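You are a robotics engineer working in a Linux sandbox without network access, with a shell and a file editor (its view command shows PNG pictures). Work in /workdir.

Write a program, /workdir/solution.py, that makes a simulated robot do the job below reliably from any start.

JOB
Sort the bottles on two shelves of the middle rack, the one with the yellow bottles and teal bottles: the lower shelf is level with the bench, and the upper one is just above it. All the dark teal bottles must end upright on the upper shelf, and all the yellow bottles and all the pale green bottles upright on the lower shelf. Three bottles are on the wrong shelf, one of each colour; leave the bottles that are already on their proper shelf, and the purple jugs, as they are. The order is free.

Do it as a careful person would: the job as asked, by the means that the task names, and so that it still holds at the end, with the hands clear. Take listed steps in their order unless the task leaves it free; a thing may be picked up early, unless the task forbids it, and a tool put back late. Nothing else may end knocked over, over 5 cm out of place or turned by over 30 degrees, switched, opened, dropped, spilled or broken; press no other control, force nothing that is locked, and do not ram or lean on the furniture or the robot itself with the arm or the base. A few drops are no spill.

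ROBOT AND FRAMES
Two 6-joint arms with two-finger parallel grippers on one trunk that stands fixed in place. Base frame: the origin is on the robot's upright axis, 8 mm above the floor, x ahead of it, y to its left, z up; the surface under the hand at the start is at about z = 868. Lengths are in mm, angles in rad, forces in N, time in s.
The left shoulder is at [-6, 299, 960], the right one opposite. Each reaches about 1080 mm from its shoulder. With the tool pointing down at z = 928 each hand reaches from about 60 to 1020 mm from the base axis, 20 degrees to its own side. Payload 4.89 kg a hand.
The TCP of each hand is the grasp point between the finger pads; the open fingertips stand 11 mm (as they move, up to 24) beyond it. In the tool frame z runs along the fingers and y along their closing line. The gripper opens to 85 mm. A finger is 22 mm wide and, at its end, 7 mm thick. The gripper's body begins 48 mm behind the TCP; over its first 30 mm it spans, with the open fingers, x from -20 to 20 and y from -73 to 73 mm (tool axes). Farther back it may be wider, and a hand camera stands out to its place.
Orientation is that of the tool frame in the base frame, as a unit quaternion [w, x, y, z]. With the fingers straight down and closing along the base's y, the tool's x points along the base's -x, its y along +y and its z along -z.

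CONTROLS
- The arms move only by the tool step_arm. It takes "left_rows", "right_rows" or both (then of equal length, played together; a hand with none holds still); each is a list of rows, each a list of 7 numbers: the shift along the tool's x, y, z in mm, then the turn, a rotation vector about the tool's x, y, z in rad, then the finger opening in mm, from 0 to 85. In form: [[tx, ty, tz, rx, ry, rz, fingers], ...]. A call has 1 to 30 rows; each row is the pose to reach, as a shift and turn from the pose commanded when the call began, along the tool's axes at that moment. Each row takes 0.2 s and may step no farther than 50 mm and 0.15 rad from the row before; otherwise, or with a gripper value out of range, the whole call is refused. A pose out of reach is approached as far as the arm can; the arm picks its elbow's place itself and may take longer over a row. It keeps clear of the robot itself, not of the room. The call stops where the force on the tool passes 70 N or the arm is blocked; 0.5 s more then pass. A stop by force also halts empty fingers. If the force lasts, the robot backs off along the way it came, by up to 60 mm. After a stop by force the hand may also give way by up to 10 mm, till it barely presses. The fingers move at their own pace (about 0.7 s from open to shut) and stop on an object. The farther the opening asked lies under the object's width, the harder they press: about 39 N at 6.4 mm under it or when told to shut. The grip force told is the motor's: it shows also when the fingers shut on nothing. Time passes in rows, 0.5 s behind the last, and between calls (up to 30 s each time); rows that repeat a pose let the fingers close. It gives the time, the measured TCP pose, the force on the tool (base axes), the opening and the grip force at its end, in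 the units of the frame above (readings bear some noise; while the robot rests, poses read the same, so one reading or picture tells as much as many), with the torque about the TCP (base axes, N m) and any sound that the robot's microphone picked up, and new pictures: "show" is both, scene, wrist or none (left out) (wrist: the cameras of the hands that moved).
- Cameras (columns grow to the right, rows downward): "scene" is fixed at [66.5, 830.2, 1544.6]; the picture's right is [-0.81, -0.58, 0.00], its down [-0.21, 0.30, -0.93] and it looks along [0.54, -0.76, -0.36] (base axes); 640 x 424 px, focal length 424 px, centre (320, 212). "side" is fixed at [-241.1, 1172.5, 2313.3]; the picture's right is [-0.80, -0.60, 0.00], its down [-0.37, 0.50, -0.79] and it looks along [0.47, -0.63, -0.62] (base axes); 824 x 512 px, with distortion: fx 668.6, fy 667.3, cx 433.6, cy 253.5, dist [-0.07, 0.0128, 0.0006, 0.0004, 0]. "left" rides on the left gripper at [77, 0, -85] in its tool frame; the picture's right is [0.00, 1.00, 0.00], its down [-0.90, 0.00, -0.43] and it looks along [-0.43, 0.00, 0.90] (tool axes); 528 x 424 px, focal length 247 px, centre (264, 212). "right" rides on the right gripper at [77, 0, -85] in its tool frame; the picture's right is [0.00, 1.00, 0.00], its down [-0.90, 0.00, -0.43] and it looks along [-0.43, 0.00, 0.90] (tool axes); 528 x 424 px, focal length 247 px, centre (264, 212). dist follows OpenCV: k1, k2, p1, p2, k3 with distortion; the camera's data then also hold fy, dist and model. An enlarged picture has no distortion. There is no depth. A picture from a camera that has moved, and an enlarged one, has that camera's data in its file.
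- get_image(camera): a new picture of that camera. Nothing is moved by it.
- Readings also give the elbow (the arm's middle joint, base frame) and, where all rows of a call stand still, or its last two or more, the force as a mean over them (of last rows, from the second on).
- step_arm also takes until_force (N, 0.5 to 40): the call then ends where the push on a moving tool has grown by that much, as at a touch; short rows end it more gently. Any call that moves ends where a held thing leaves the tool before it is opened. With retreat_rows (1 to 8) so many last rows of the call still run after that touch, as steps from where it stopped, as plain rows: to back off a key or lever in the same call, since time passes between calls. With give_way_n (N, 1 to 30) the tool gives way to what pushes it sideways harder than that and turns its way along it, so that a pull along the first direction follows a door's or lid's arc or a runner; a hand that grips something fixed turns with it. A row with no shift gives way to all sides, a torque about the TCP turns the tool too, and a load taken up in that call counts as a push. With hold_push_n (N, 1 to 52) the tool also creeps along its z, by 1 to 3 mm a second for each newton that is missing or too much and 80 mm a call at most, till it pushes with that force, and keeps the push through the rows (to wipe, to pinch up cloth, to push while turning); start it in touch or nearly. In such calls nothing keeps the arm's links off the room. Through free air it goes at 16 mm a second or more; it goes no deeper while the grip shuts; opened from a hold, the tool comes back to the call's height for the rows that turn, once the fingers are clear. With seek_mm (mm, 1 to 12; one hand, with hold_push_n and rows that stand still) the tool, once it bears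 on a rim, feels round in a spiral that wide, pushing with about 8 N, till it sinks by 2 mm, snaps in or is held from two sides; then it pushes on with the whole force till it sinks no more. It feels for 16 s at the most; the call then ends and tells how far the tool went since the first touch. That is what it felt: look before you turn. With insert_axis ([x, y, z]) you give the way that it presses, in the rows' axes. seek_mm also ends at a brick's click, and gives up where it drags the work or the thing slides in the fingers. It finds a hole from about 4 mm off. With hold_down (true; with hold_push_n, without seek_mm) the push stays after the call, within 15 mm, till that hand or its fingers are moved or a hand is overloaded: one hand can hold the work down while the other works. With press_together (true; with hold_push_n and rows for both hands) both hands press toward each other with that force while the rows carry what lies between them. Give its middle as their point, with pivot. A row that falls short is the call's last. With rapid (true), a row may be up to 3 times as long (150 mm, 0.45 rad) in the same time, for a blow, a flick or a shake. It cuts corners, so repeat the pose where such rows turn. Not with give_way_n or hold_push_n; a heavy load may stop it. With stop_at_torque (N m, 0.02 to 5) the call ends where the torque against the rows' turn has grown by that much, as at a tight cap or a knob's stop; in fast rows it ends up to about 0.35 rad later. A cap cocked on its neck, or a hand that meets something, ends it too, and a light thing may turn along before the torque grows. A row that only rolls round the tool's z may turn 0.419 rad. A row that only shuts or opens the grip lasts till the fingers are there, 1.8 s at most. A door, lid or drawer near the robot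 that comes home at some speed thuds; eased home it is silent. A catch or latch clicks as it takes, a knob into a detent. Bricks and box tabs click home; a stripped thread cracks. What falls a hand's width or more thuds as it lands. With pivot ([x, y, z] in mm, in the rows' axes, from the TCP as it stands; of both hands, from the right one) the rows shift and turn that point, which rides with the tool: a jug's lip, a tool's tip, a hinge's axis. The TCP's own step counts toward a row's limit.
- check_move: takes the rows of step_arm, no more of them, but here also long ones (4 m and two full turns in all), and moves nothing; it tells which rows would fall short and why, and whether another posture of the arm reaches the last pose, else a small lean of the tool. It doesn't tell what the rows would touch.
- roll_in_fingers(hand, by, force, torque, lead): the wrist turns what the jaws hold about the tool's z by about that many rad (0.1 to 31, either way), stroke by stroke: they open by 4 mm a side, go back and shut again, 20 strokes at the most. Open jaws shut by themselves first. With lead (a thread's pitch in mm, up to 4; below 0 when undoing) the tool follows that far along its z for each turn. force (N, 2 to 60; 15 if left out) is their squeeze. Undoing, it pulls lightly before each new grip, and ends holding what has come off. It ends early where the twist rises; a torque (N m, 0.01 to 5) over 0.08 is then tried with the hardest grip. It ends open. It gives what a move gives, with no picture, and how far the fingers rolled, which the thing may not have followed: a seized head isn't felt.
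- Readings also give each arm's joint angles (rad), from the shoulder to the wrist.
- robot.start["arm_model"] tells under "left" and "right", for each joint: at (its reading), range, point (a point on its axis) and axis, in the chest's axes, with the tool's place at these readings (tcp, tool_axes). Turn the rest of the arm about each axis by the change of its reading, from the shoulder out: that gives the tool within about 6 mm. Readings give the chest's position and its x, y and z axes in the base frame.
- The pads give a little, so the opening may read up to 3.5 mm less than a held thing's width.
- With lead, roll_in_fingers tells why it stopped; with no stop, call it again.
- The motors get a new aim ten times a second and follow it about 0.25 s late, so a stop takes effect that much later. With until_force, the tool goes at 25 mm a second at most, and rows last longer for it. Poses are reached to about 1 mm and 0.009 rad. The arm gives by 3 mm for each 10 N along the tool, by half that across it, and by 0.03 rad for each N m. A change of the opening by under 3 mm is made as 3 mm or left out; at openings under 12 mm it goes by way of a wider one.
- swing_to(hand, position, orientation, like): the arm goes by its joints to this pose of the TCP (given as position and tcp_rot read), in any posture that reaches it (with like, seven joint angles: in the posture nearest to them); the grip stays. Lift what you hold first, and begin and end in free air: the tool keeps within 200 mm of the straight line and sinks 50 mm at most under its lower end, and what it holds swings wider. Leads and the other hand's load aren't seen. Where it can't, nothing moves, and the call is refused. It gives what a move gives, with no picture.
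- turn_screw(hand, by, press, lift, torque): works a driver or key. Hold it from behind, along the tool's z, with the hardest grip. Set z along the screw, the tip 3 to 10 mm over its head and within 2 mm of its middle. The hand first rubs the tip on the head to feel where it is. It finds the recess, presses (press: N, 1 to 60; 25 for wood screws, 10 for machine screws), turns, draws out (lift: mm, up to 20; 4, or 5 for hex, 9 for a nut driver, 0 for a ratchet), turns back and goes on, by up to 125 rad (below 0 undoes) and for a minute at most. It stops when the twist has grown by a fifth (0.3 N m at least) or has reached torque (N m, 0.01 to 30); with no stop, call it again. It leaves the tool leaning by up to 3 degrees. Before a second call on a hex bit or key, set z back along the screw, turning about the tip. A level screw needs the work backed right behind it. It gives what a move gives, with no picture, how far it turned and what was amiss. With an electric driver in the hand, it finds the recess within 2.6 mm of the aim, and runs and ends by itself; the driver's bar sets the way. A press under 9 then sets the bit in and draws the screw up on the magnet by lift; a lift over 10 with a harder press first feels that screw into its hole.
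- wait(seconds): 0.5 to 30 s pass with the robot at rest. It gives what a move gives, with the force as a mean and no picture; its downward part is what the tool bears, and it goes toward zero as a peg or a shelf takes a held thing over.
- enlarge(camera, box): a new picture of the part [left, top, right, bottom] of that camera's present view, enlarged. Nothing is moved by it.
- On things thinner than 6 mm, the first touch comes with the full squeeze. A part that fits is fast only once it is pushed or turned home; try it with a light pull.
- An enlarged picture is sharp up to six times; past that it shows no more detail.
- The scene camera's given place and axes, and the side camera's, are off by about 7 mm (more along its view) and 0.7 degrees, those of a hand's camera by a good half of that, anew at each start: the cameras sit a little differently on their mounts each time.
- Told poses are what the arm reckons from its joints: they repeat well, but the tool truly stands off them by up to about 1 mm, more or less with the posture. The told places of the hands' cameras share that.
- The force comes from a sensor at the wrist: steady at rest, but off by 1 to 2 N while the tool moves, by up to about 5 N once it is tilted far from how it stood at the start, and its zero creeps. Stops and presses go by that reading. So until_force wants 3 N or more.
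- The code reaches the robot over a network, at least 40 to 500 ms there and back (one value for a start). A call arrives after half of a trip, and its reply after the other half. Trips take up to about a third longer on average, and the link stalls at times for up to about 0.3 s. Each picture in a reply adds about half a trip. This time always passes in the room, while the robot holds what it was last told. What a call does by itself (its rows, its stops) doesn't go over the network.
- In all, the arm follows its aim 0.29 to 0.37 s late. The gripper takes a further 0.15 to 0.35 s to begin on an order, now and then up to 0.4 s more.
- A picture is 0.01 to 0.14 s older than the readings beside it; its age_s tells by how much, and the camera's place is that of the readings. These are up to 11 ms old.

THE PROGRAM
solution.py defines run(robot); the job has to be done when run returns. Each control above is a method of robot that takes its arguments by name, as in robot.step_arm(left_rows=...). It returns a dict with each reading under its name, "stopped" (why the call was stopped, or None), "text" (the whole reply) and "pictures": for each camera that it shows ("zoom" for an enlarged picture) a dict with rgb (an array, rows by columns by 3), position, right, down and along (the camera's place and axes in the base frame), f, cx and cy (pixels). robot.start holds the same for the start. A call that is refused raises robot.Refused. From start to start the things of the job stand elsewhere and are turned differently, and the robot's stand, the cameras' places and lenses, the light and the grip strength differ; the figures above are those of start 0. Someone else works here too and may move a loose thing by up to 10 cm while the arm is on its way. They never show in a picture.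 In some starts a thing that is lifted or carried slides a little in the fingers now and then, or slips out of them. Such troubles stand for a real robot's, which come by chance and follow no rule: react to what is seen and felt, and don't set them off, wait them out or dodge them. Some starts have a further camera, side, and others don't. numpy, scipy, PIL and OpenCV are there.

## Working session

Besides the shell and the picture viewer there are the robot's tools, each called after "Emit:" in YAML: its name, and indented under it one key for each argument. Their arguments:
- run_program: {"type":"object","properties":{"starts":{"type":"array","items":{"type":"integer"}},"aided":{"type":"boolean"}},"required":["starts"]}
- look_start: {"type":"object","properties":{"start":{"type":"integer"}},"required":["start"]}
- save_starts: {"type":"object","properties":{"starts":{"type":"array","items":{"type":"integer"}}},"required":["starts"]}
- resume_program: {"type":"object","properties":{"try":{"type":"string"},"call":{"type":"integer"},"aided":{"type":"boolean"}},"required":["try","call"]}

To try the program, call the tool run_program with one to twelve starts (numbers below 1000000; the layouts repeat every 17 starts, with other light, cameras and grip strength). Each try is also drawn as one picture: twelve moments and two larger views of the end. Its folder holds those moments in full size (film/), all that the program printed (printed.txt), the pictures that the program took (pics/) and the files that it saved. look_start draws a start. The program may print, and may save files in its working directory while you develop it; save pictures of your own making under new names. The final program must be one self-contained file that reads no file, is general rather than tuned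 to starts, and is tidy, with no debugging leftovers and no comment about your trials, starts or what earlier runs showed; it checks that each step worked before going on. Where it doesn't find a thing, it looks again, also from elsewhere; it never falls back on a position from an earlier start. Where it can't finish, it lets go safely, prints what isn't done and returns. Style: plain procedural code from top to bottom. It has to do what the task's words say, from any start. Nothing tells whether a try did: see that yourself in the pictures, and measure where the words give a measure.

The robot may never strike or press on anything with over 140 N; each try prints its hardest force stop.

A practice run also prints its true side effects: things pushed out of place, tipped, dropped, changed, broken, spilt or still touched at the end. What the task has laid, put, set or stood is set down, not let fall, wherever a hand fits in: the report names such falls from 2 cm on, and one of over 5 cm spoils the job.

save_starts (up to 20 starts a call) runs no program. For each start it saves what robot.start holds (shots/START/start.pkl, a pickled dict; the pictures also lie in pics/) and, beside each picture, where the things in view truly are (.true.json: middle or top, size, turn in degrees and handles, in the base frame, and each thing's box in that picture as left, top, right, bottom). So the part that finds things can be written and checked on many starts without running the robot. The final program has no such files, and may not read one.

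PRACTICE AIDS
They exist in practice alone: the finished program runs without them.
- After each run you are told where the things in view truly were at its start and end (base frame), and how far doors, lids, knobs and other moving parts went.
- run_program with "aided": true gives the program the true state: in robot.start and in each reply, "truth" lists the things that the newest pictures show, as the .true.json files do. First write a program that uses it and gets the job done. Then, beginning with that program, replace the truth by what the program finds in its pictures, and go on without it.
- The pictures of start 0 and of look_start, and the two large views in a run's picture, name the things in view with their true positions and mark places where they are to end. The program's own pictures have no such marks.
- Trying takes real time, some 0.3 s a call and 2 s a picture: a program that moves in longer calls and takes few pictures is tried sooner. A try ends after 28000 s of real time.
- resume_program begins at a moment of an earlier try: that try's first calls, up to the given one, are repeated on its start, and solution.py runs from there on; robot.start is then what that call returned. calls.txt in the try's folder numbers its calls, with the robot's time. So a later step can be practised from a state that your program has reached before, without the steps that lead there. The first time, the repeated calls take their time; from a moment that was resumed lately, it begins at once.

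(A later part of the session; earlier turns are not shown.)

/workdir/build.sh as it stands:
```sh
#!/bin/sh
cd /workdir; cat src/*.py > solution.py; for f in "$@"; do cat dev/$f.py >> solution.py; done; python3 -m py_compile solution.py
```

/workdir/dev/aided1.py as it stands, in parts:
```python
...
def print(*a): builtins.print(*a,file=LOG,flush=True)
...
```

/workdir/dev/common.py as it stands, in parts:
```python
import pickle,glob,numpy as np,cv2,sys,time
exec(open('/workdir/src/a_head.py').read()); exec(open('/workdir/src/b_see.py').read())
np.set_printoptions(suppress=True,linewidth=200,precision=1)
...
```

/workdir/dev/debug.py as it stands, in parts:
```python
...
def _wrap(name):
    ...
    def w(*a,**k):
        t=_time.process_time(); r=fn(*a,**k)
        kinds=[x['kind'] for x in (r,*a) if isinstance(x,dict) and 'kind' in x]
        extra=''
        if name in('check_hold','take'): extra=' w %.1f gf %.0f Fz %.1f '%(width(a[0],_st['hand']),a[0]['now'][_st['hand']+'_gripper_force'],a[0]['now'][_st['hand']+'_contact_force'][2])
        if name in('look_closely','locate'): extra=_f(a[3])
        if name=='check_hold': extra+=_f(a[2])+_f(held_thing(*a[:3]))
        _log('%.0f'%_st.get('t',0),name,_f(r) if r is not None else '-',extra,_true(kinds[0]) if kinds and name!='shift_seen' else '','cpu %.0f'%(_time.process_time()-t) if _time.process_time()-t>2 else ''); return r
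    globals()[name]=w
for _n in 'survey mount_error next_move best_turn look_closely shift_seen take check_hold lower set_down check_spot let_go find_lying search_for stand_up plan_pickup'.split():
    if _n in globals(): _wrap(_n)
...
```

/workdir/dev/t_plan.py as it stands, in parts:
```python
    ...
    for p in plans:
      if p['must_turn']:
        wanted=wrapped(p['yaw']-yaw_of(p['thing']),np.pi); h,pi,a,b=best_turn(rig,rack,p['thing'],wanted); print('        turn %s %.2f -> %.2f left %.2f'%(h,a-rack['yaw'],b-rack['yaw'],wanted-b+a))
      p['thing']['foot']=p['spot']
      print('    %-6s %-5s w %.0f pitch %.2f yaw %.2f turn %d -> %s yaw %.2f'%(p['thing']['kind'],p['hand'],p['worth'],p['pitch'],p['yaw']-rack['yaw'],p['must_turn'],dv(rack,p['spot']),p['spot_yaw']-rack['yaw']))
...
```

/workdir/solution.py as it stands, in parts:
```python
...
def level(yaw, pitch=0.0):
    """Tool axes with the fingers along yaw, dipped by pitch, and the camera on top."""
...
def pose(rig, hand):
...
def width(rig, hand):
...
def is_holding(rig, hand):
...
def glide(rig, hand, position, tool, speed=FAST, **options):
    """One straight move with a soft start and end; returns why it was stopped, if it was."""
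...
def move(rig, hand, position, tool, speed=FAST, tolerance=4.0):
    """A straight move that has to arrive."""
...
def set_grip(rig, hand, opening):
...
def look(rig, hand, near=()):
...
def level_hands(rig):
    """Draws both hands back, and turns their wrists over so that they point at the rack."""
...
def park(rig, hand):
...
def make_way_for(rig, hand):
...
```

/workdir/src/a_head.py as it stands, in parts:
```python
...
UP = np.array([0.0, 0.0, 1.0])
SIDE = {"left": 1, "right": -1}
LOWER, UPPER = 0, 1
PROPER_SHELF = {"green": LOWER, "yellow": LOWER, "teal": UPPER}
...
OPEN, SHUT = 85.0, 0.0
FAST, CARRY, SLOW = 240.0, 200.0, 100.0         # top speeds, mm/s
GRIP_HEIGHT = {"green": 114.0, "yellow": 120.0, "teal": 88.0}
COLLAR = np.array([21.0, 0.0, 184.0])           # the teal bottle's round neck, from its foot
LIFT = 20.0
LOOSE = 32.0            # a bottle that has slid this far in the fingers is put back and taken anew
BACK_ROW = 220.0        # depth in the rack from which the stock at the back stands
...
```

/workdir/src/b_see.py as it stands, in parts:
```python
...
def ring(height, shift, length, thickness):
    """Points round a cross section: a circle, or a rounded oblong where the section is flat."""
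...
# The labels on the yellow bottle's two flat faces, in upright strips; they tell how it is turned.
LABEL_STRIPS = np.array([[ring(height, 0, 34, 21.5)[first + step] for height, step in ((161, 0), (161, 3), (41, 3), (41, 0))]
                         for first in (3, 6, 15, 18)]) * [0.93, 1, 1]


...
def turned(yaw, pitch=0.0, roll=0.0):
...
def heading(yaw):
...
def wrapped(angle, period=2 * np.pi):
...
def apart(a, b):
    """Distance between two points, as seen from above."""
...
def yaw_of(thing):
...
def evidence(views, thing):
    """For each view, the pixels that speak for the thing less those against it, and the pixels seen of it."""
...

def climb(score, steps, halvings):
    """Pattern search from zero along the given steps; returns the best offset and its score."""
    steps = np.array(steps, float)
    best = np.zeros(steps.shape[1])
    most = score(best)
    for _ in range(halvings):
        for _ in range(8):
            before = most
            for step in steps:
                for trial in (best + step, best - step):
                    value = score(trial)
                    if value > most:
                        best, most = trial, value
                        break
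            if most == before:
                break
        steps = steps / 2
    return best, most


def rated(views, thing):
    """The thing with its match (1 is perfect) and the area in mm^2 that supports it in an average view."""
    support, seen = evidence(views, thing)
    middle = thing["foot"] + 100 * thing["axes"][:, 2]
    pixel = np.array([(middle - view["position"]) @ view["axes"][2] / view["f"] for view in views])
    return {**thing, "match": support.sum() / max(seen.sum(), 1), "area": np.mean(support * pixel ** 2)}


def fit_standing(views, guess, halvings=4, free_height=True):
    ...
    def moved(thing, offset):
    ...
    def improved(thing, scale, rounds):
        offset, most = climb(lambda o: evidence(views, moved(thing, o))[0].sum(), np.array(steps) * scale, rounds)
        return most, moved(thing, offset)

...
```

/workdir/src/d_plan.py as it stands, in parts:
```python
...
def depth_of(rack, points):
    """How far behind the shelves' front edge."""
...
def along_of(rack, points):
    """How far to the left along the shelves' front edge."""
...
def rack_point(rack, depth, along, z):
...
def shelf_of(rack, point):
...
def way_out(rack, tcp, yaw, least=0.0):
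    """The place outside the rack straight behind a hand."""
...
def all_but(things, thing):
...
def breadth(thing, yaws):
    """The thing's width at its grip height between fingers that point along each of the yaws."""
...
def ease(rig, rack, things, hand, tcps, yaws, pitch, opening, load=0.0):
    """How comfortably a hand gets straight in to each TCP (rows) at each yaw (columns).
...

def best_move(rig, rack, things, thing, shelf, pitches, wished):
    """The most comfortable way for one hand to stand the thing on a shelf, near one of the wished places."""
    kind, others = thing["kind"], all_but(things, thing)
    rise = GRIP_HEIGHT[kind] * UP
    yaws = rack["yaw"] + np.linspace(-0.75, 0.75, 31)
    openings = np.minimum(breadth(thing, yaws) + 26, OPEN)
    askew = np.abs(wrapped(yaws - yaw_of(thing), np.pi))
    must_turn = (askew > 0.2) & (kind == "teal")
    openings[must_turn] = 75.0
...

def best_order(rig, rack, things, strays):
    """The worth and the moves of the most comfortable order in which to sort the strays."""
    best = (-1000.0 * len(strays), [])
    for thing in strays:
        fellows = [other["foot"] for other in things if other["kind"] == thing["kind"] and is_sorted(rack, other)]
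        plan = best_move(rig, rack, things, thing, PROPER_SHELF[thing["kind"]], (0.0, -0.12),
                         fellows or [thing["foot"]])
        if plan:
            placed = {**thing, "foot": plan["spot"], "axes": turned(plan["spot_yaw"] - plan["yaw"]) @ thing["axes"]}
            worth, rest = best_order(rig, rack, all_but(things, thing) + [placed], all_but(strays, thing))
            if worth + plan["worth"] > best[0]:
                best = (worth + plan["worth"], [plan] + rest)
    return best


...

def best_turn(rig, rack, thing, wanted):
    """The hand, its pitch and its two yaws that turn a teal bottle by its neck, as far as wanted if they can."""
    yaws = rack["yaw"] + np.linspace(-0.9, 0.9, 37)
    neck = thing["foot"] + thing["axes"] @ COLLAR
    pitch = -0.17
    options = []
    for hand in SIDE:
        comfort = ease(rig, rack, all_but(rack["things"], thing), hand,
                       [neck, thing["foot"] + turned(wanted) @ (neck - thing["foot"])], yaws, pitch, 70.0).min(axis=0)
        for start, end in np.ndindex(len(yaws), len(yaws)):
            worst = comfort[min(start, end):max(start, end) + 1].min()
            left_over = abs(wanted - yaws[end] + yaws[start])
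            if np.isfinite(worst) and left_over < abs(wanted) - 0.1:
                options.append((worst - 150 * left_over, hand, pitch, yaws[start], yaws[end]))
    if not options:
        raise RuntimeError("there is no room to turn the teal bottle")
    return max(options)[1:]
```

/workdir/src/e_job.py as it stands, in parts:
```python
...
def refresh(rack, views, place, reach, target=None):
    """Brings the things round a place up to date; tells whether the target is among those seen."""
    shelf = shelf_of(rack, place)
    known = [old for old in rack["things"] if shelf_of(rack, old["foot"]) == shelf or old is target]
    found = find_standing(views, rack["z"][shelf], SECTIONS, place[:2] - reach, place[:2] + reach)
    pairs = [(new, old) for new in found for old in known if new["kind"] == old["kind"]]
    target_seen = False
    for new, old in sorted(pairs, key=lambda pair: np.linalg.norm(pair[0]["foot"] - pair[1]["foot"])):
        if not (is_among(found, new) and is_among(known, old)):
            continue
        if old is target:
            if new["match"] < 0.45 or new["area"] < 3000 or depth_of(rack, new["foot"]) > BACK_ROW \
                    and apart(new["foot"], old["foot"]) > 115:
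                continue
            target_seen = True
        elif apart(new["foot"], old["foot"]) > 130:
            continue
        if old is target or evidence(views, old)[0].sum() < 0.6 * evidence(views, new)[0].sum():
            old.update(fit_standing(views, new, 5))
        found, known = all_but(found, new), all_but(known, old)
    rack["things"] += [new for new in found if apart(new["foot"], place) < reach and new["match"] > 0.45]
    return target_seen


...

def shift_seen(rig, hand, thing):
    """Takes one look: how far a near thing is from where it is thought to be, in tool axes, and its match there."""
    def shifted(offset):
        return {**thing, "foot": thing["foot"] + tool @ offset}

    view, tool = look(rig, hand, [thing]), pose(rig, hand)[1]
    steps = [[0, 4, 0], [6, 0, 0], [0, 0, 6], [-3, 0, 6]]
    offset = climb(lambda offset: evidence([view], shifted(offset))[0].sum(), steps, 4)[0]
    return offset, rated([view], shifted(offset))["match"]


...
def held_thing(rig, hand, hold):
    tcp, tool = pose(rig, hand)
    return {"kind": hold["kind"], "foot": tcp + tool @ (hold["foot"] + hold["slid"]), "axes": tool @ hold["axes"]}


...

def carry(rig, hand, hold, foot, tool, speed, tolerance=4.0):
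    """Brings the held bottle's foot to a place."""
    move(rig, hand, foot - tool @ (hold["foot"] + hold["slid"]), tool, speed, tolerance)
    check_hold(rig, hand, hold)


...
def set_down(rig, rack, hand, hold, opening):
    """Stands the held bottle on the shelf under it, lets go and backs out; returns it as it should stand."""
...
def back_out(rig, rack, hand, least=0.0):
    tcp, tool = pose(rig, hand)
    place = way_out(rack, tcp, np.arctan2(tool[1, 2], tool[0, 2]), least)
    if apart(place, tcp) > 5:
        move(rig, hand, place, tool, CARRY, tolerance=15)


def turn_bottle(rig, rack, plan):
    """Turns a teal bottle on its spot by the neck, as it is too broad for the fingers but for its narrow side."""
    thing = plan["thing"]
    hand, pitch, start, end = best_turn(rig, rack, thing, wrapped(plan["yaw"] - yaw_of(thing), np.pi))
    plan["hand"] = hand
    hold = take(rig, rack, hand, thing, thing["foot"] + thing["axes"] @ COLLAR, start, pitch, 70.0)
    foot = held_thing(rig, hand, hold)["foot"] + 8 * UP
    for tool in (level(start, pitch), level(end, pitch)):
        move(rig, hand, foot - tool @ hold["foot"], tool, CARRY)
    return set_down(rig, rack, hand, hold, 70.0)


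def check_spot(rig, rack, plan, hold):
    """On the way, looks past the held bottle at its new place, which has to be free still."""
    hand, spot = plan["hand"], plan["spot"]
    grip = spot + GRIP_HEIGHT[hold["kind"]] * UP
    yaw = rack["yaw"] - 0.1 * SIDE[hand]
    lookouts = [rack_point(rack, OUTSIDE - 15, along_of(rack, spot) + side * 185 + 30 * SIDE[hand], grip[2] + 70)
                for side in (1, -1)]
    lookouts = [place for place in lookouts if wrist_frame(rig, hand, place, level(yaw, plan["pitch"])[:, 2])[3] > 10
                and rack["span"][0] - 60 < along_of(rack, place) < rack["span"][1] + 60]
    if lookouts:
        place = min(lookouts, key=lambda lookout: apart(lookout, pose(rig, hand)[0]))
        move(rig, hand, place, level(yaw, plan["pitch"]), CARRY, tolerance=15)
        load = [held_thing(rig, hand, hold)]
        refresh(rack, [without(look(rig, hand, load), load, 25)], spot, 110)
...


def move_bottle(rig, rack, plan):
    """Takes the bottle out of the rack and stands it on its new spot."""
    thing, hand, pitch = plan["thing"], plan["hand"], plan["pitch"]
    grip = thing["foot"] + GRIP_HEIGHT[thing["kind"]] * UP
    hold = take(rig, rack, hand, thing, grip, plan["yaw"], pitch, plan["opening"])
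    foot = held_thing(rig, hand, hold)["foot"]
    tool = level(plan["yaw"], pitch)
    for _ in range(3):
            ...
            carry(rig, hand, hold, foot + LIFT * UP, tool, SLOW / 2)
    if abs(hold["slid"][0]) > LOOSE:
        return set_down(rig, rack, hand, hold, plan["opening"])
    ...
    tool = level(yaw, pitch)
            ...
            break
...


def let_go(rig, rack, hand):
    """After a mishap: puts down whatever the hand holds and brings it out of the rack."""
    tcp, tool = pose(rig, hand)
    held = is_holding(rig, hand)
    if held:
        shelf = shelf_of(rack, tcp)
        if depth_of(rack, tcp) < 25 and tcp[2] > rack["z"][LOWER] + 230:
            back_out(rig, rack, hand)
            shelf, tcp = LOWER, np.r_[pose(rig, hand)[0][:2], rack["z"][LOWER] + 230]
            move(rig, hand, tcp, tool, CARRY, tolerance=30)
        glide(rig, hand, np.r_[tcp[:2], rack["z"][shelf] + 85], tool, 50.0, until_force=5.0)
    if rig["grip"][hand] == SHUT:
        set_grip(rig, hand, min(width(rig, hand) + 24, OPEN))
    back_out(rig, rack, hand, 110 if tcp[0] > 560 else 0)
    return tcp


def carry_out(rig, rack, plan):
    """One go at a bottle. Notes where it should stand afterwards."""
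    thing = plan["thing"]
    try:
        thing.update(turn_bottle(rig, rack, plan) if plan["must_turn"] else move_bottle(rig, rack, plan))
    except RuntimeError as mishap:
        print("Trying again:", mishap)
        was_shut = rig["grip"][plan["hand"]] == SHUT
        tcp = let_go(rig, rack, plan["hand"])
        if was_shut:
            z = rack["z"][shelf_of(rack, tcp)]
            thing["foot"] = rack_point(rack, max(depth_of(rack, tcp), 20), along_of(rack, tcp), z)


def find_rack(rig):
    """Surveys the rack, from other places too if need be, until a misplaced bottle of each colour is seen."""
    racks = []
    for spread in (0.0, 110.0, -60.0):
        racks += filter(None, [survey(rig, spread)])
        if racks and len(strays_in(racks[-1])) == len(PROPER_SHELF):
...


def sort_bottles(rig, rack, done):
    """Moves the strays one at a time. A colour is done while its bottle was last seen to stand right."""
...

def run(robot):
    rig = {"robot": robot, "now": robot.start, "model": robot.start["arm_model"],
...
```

```bash
cd /workdir && cp -r src /tmp/src_before && python3 - <<'EOF'
import re
p='src/e_job.py'; s=open(p).read()
a=s.index('def shift_seen'); b=s.index('def carry(rig')
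s=s[:a]+'''def aim_error(rig, hand, thing, yaw):
    """Takes a look on the way in: how far the bottle stands beside its expected place, if it is still there."""
    def shifted(offset):
        return {**thing, "foot": thing["foot"] + turned(yaw) @ offset}

    view = look(rig, hand, [thing])
    offset = climb(lambda offset: support([view], shifted(offset)), [[0, 4, 0], [6, 0, 0]], 4)[0]
    slack = max(18, 0.12 * apart(pose(rig, hand)[0], thing["foot"]))
    if rated([view], shifted(offset))["match"] < 0.2 or abs(offset[0]) > slack or abs(offset[1]) > 10:
        raise RuntimeError(f"the {thing['kind']} bottle is not where it was")
    return turned(yaw) @ (offset * [0, 1, 0])


def sag_seen(rig, hand, thing, otherwise):
    """Takes a look at a held bottle: how much lower it is than given, if that can be made out."""
    view = look(rig, hand, [thing])
    trials = {sag: {**thing, "foot": thing["foot"] - sag * UP} for sag in np.arange(-18, 66, 1.5)}
    sag = max(trials, key=lambda sag: support([view], trials[sag]))
    return sag if rated([view], trials[sag])["match"] > 0.2 else otherwise


# ---------------------------------------------------------------- handling a bottle

def take(rig, rack, hand, thing, grip, yaw, pitch, opening):
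    """Goes in with an eye on the bottle and shuts the fingers at the grip point; returns the hold."""
    tool = level(yaw, pitch)
    make_way_for(rig, hand)
    entry = way_out(rack, grip, yaw, 105)
    move(rig, hand, entry, tool)
    if apart(entry, grip) > 150:
        aim_error(rig, hand, thing, yaw)
        move(rig, hand, grip - 105 * heading(yaw), tool, CARRY)
    error = aim_error(rig, hand, thing, yaw)
    grip, thing = grip + error, {**thing, "foot": thing["foot"] + error}
    set_grip(rig, hand, opening)
    if np.linalg.norm(error) > 2.5:
        move(rig, hand, grip - 90 * heading(yaw), tool, SLOW)
    move(rig, hand, grip, tool, SLOW)
    aim_error(rig, hand, thing, yaw)
    set_grip(rig, hand, SHUT)
    if not 26 < width(rig, hand) < 78:
        raise RuntimeError(f"the fingers did not shut on the {thing['kind']} bottle")
    if 38 < width(rig, hand) < 52:
        thing = {**thing, "axes": turned(wrapped(yaw - yaw_of(thing), np.pi)) @ thing["axes"]}
    tcp, tool = pose(rig, hand)
    return {"kind": thing["kind"], "foot": tool.T @ (thing["foot"] - tcp), "axes": tool.T @ thing["axes"],
            "bias": sag_seen(rig, hand, thing, 0.0), "slid": 0.0}


def held_thing(rig, hand, hold):
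    tcp, tool = pose(rig, hand)
    return {"kind": hold["kind"], "foot": tcp + tool @ hold["foot"] - hold["slid"] * UP, "axes": tool @ hold["axes"]}


def check_hold(rig, hand, hold):
    """Makes sure that the bottle is still held and notes how far it has slid down in the fingers."""
    if not is_holding(rig, hand):
        raise RuntimeError(f"the {hold['kind']} bottle slipped out")
    as_taken = held_thing(rig, hand, {**hold, "slid": hold["bias"]})
    hold["slid"] = max(sag_seen(rig, hand, as_taken, hold["slid"]), 0.0)


'''+s[b:]
s=s.replace('''foot - tool @ (hold["foot"] + hold["slid"]), tool''','''foot - tool @ hold["foot"] + hold["slid"] * UP, tool''')
s=s.replace('abs(hold["slid"][0])','hold["slid"]')
a=s.index('def turn_bottle'); b=s.index('def check_spot')
s=s[:a]+'''def turn_bottle(rig, rack, plan):
    """Turns a flat bottle on its spot, so that the fingers can then take it by its two faces."""
    hand, pitch = plan["hand"], plan["pitch"]
    hold = take(rig, rack, hand, plan["thing"], plan["grip"], plan["yaw"], pitch, plan["opening"])
    foot = held_thing(rig, hand, hold)["foot"] + 8 * UP
    for tool in (level(plan["yaw"], pitch), level(plan["spot_yaw"], pitch)):
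        move(rig, hand, foot - tool @ hold["foot"], tool, CARRY)
    return set_down(rig, rack, hand, hold, plan["opening"])


'''+s[b:]
s=s.replace('''    thing, hand, pitch = plan["thing"], plan["hand"], plan["pitch"]
    grip = thing["foot"] + GRIP_HEIGHT[thing["kind"]] * UP
    hold = take(rig, rack, hand, thing, grip, plan["yaw"], pitch, plan["opening"])
''','''    hand, pitch = plan["hand"], plan["pitch"]
    hold = take(rig, rack, hand, plan["thing"], plan["grip"], plan["yaw"], pitch, plan["opening"])
''')
a=s.index('def let_go'); b=s.index('def find_rack')
s=s[:a]+'''def let_go(rig, rack, hand):
    """Puts down what the hand may hold, on the shelf or bench under it, and draws the hand out of the rack.

    Returns the place where the fingers opened.
    """
    tcp, tool = pose(rig, hand)
    was_shut = rig["grip"][hand] == SHUT
    if is_holding(rig, hand):
        shelf = shelf_of(rack, tcp)
        if depth_of(rack, tcp) < 25 and tcp[2] > rack["z"][LOWER] + 230:
            shelf, tcp = LOWER, way_out(rack, tcp, np.arctan2(tool[1, 2], tool[0, 2]))
            glide(rig, hand, tcp, tool, SLOW)
        glide(rig, hand, np.r_[tcp[:2], rack["z"][shelf] + 75], tool, 50.0, until_force=5.0)
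        tcp = pose(rig, hand)[0]
    if was_shut:
        set_grip(rig, hand, OPEN)
    back_out(rig, rack, hand, 110 * was_shut)
    return tcp


def carry_out(rig, rack, plan):
    """One go at a bottle: its turn if it needs one, or else its move. Notes where it should stand afterwards."""
    thing = plan["thing"]
    action, step = (turn_bottle, plan["turn"]) if plan["turn"] else (move_bottle, plan)
    try:
        thing.update(action(rig, rack, step))
    except RuntimeError as mishap:
        print("Trying again:", mishap)
        was_taken = rig["grip"][step["hand"]] == SHUT
        tcp = let_go(rig, rack, step["hand"])
        if was_taken:
            z = rack["z"][shelf_of(rack, tcp)]
            thing["foot"] = rack_point(rack, max(depth_of(rack, tcp), 20), along_of(rack, tcp), z)


'''+s[b:]
a=s.index('def run(robot)')
s=s[:a]+'''def clear_hands(rig, rack):
    for hand in sorted(SIDE, key=lambda hand: -depth_of(rack, pose(rig, hand)[0])):
        try:
            let_go(rig, rack, hand)
            park(rig, hand)
        except RuntimeError as mishap:
            print(f"The {hand} hand was not drawn back all the way:", mishap)


def run(robot):
    rig = {"robot": robot, "now": robot.start, "model": robot.start["arm_model"],
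           "grip": {hand: OPEN for hand in SIDE}, "mount": {hand: np.zeros(3) for hand in SIDE}}
    rack, done = None, set()
    try:
        level_hands(rig)
        rack = find_rack(rig)
        sort_bottles(rig, rack, done)
    except (RuntimeError, robot.Refused) as mishap:
        print("Stopped:", mishap)
    if rack:
        clear_hands(rig, rack)
    for kind, shelf in PROPER_SHELF.items():
        name = "upper" if shelf == UPPER else "lower"
        print(f"Done: the {kind} bottle stands on the {name} shelf." if kind in done else
              f"Not done: the misplaced {kind} bottle is not on the {name} shelf.")
'''
s=s.replace('''    if apart(place, tcp) > 5:
        move(rig, hand, place, tool, CARRY, tolerance=15)''','''    if apart(place, tcp) > 5:
        move(rig, hand, place, tool, CARRY, tolerance=30)''')
s=s.replace('evidence(views, old)[0].sum() < 0.6 * evidence(views, new)[0].sum()','support(views, old) < 0.6 * support(views, new)')
open(p,'w').write(s)

p='src/b_see.py'; s=open(p).read()
s=s.replace('''def climb(score''','''def support(views, thing):
    return evidence(views, thing)[0].sum()


def climb(score''')
s=s.replace('''    support, seen = evidence(views, thing)''','''    gain, seen = evidence(views, thing)''').replace('''"match": support.sum() / max(seen.sum(), 1), "area": np.mean(support * pixel ** 2)''','''"match": gain.sum() / max(seen.sum(), 1), "area": np.mean(gain * pixel ** 2)''')
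s=s.replace('lambda o: evidence(views, moved(thing, o))[0].sum()','lambda offset: support(views, moved(thing, offset))')
s=s.replace('''LABEL_STRIPS = np.array([[ring(height, 0, 34, 21.5)[first + step] for height, step in ((161, 0), (161, 3), (41, 3), (41, 0))]
                         for first''','''LABEL_STRIPS = np.array([[ring(height, 0, 34, 21.5)[first + step]
                          for height, step in ((161, 0), (161, 3), (41, 3), (41, 0))]
                         for first''')
open(p,'w').write(s)

p='src/d_plan.py'; s=open(p).read()
a=s.index('def best_move'); b=s.index('def best_order'); c=s.index('def best_turn')
s=s[:a]+'''def best_turn(rig, rack, others, thing, wanted):
    """The most comfortable way to turn a bottle on its spot, as far as wanted if there is room.

    The teal bottle is too broad for the fingers, so it is taken by its neck for that.
    """
    yaws = rack["yaw"] + np.linspace(-0.9, 0.9, 37)
    point, pitch, opening = (COLLAR, -0.17, 70.0) if thing["kind"] == "teal" else (GRIP_HEIGHT["yellow"] * UP, 0.0, OPEN)
    grips = [thing["foot"] + turned(turn) @ thing["axes"] @ point for turn in (0, wanted)]
    options = []
    for hand in SIDE:
        comfort = ease(rig, rack, others, hand, grips, yaws, pitch, opening).min(axis=0)
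        for start, end in np.ndindex(len(yaws), len(yaws)):
            worst = comfort[min(start, end):max(start, end) + 1].min()
            left_over = abs(wanted - yaws[end] + yaws[start])
            if np.isfinite(worst) and left_over < abs(wanted) - 0.15:
                options.append({"worth": worst - 150 * left_over, "thing": thing, "hand": hand, "grip": grips[0],
                                "pitch": pitch, "yaw": yaws[start], "opening": opening, "spot_yaw": yaws[end]})
    return max(options, key=lambda option: option["worth"], default=None)


def best_move(rig, rack, things, thing, shelf, pitches, wished):
    """The most comfortable way for one hand to stand the thing on a shelf, near one of the wished places."""
    kind, others = thing["kind"], all_but(things, thing)
    rise = GRIP_HEIGHT[kind] * UP
    yaws = rack["yaw"] + np.linspace(-0.75, 0.75, 31)
    turns = wrapped(yaws - yaw_of(thing), np.pi)
    askew = {"green": 0 * turns, "teal": np.abs(turns),
             "yellow": np.minimum(np.abs(turns), 0.12 + np.pi / 2 - np.abs(turns))}[kind]
    awkward = np.where(askew > SQUARE, 30 + 5 * np.abs(turns), 300 * askew ** 2)
    openings = np.where((askew > SQUARE) & (kind == "teal"), 75.0, np.minimum(breadth(thing, yaws) + 26, OPEN))
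    spots = np.array([rack_point(rack, depth, along, rack["z"][shelf]) for depth in (70, 95, 130)
                      for along in np.arange(*rack["span"], 15)])
    remote = 0.03 * np.min([np.linalg.norm((spots - place)[:, :2], axis=1) for place in wished], axis=0)
    remote = remote + 0.1 * np.abs(depth_of(rack, spots) - 85)
    options = []
    for hand in SIDE:
        for pitch in pitches:
            picks = ease(rig, rack, others, hand, thing["foot"] + rise, yaws, pitch, openings)[0] - awkward
            pick = picks.argmax()
            turn = best_turn(rig, rack, others, thing, turns[pick]) if askew[pick] > SQUARE else None
            if np.isinf(picks[pick]) or (kind == "teal" and askew[pick] > SQUARE and not turn):
                continue
            places = ease(rig, rack, others, hand, spots + rise, yaws[1::2], pitch, openings[pick] + 12, 58)
            worths = picks[pick] + places - remote[:, None]
            spot, place = np.unravel_index(worths.argmax(), worths.shape)
            if np.isfinite(worths.max()):
                options.append({"worth": worths.max(), "thing": thing, "hand": hand, "grip": thing["foot"] + rise,
                                "pitch": pitch, "yaw": yaws[pick], "opening": openings[pick], "turn": turn,
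                                "spot": spots[spot], "spot_yaw": yaws[1::2][place]})
    return max(options, key=lambda option: option["worth"], default=None)


'''+s[b:c].rstrip()+'\n'
open(p,'w').write(s)

p='src/a_head.py'; s=open(p).read()
s=s.replace('''LOOSE = 32.0 ''','''SQUARE = 0.2            # a flat bottle that stands more askew to the fingers than this is turned first
LOOSE = 32.0 ''')
open(p,'w').write(s)

p='dev/t_plan.py'; s=open(p).read()
a=s.index("      if p['must_turn']"); b=s.index("      p['thing']['foot']")
s=s[:a]+'''      if p['turn']:
        q=p['turn']; wanted=wrapped(p['yaw']-yaw_of(p['thing']),np.pi); a,b=q['yaw'],q['spot_yaw']; print('        turn %s %.2f -> %.2f left %.2f w %.0f'%(q['hand'],a-rack['yaw'],b-rack['yaw'],wanted-b+a,q['worth']+150*abs(wanted-b+a)))
'''+s[b:].replace("turn %d","askew %.2f").replace("p['must_turn']","wrapped(p['yaw']-yaw_of(p['thing']),np.pi)")
open(p,'w').write(s)
p='dev/debug.py'; s=open(p).read()
s=s.replace("best_turn look_closely shift_seen","look_closely aim_error").replace("name!='shift_seen'","True")
open(p,'w').write(s)
EOF
./build.sh && awk 'length>120{print FILENAME": "FNR": "length}' solution.py; python3 dev/t_plan.py | grep -v green.*pitch | cut -c1-150
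```

```text
solution.py: 570: 121
start 0 front x 713 yaw -0.03 v0 -73 {'yellow': '(56,65) y1', 'teal': '(76,183) y84', 'green': '(66,-159) y38'}
        turn left 0.45 -> -0.65 left -0.22 w -44
    teal   right w -77 pitch 0.00 yaw 0.15 askew -1.32 -> (95,-63) yaw 0.10
    yellow left  w -30 pitch 0.00 yaw -0.05 askew -0.08 -> (94,221) yaw 0.00
    total -127  1.3s
start 1 front x 717 yaw -0.02 v0 -222 {'yellow': '(26,62) y77', 'teal': '(85,162) y-53', 'green': '(140,-155) y-81'}
        turn right -0.30 -> 0.45 left 0.08 w -45
    teal   right w -75 pitch 0.00 yaw -0.10 askew 0.83 -> (95,-77) yaw 0.10
    yellow right w -24 pitch 0.00 yaw -0.20 askew -1.54 -> (70,222) yaw 0.10
    total -127  1.2s
start 2 front x 707 yaw 0.12 v0 84 {'yellow': '(48,67) y-80', 'teal': '(63,166) y52', 'green': '(83,-164) y-19'}
    teal   right w -76 pitch 0.00 yaw 0.75 askew -0.16 -> (69,-122) yaw 0.10
    yellow left  w -22 pitch 0.00 yaw 0.15 askew 1.55 -> (94,222) yaw 0.10
    total -125  1.3s
start 3 front x 727 yaw -0.09 v0 -72 {'yellow': '(72,62) y41', 'teal': '(79,184) y83', 'green': '(99,-162) y47'}
    yellow right w -51 pitch -0.12 yaw 0.70 askew -0.03 -> (95,26) yaw 0.00
        turn left 0.50 -> -0.60 left -0.22 w -40
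    teal   right w -77 pitch 0.00 yaw 0.15 askew -1.32 -> (70,-3) yaw 0.10
    total -167  1.4s
start 4 front x 700 yaw -0.03 v0 -46 {'yellow': '(51,129) y-49', 'teal': '(76,183) y84', 'green': '(107,-162) y-53'}
    yellow right w -76 pitch 0.00 yaw 0.70 askew 1.56 -> (69,26) yaw 0.10
        turn left 0.45 -> -0.65 left -0.27 w -44
    teal   left  w -75 pitch 0.00 yaw 0.10 askew -1.37 -> (70,86) yaw 0.00
    total -192  1.4s
start 5 front x 697 yaw 0.03 v0 -20 {'yellow': '(93,95) y-49', 'teal': '(60,177) y22', 'green': '(83,-163) y-19'}
    yellow right w -63 pitch -0.12 yaw 0.65 askew 1.52 -> (95,27) yaw 0.00
    teal   left  w -40 pitch 0.00 yaw 0.35 askew -0.05 -> (70,87) yaw 0.00
    total -136  1.3s
start 6 front x 710 yaw 0.07 v0 65 {'yellow': '(24,66) y-37', 'teal': '(67,215) y-79', 'green': '(29,-159) y11'}
        turn left -0.50 -> 0.50 left 0.33 w -36
    teal   left  w -84 pitch 0.00 yaw -0.05 askew 1.33 -> (70,-93) yaw -0.30
    yellow left  w -30 pitch 0.00 yaw -0.55 askew 0.11 -> (95,222) yaw 0.00
    total -132  1.7s
start 7 front x 700 yaw 0.02 v0 -29 {'yellow': '(54,117) y31', 'teal': '(72,167) y-82', 'green': '(118,-155) y-76'}
    yellow right w -46 pitch 0.00 yaw 0.55 askew 0.01 -> (70,11) yaw 0.00
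        turn left -0.70 -> 0.45 left 0.20 w -34
    teal   left  w -74 pitch 0.00 yaw -0.10 askew 1.35 -> (70,87) yaw 0.00
    total -154  1.2s
start 8 front x 757 yaw 0.09 v0 46 {'yellow': '(86,109) y-61', 'teal': '(72,168) y4', 'green': '(76,-156) y27'}
    yellow left  w -78 pitch -0.12 yaw 0.45 askew 1.53 -> (95,26) yaw 0.00
    teal   left  w -37 pitch 0.00 yaw 0.05 askew -0.02 -> (70,86) yaw 0.00
    total -156  1.1s
start 9 front x 729 yaw -0.03 v0 -87 {'yellow': '(51,46) y-56', 'teal': '(68,207) y13', 'green': '(83,-162) y-19'}
    yellow right w -33 pitch 0.00 yaw 0.55 askew 1.54 -> (69,41) yaw 0.00
    teal   right w -41 pitch 0.00 yaw 0.25 askew 0.01 -> (69,11) yaw 0.10
    total -108  1.3s
start 10 front x 693 yaw 0.05 v0 19 {'yellow': '(59,134) y10', 'teal': '(73,206) y-24', 'green': '(52,-159) y67'}
    teal   left  w -46 pitch 0.00 yaw -0.40 askew 0.02 -> (69,-3) yaw -0.10
    yellow left  w -56 pitch 0.00 yaw 0.20 askew 0.03 -> (95,222) yaw 0.00
    total -121  1.3s
start 11 front x 709 yaw 0.03 v0 -12 {'yellow': '(65,128) y47', 'teal': '(75,183) y84', 'green': '(84,-163) y-19'}
        turn left 0.45 -> -0.65 left -0.22 w -46
    teal   right w -79 pitch 0.00 yaw 0.15 askew -1.32 -> (69,-47) yaw 0.10
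    yellow right w -82 pitch -0.12 yaw 0.75 askew -0.09 -> (95,147) yaw 0.10
    total -183  1.1s
start 12 front x 726 yaw -0.10 v0 -79 {'yellow': '(13,55) y-76', 'teal': '(82,165) y-89', 'green': '(85,-164) y-19'}
        turn left 0.45 -> -0.70 left -0.29 w -40
    teal   right w -79 pitch 0.00 yaw 0.15 askew -1.44 -> (94,-92) yaw 0.00
    yellow right w -38 pitch -0.12 yaw 0.25 askew -1.57 -> (95,162) yaw 0.00
    total -138  1.4s
start 13 front x 696 yaw 0.05 v0 1 {'yellow': '(100,96) y-42', 'teal': '(78,184) y83', 'green': '(83,-163) y-19'}
        turn left 0.40 -> -0.60 left -0.27 w -38
    teal   right w -78 pitch 0.00 yaw 0.20 askew -1.27 -> (70,-33) yaw 0.10
        turn left -0.25 -> 0.10 left 0.28 w -70
    yellow left  w -83 pitch 0.00 yaw -0.10 askew 0.63 -> (94,221) yaw 0.10
    total -183  1.2s
start 14 front x 771 yaw 0.10 v0 77 {'yellow': '(79,94) y5', 'teal': '(76,165) y-4', 'green': '(82,-163) y-19'}
    teal   left  w -49 pitch 0.00 yaw -0.05 askew 0.02 -> (69,-47) yaw -0.30
    yellow left  w -30 pitch 0.00 yaw 0.10 askew -0.00 -> (94,222) yaw 0.00
    total -120  1.1s
start 15 front x 708 yaw 0.09 v0 8 {'yellow': '(53,82) y5', 'teal': '(65,174) y54', 'green': '(83,-162) y-19'}
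        turn left 0.30 -> -0.50 left -0.01 w -19
    teal   right w -76 pitch 0.00 yaw 0.15 askew -0.81 -> (70,-48) yaw 0.10
    yellow left  w -22 pitch 0.00 yaw 0.05 askew -0.05 -> (95,221) yaw 0.00
    total -121  1.4s
start 16 front x 827 yaw -0.05 v0 -171 {'yellow': '(88,119) y58', 'teal': '(79,160) y-89', 'green': '(138,-156) y-54'}
        turn left 0.40 -> -0.75 left -0.29 w -53
    teal   right w -80 pitch 0.00 yaw 0.15 askew -1.44 -> (69,-62) yaw 0.10
    total -1130  0.5s
```

```bash
cd /workdir && python3 - <<'EOF'
p='src/d_plan.py'; s=open(p).read()
s=s.replace('''    point, pitch, opening = (COLLAR, -0.17, 70.0) if thing["kind"] == "teal" else (GRIP_HEIGHT["yellow"] * UP, 0.0, OPEN)
''','''    by_neck, by_body = (COLLAR, -0.17, 70.0), (GRIP_HEIGHT[thing["kind"]] * UP, 0.0, OPEN)
    point, pitch, opening = by_neck if thing["kind"] == "teal" else by_body
''')
open(p,'w').write(s)
EOF
./build.sh debug; python3 -c "print([(s,s%17) for s in range(37,68)])"
```

```text
[(37, 3), (38, 4), (39, 5), (40, 6), (41, 7), (42, 8), (43, 9), (44, 10), (45, 11), (46, 12), (47, 13), (48, 14), (49, 15), (50, 16), (51, 0), (52, 1), (53, 2), (54, 3), (55, 4), (56, 5), (57, 6), (58, 7), (59, 8), (60, 9), (61, 10), (62, 11), (63, 12), (64, 13), (65, 14), (66, 15), (67, 16)]
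```

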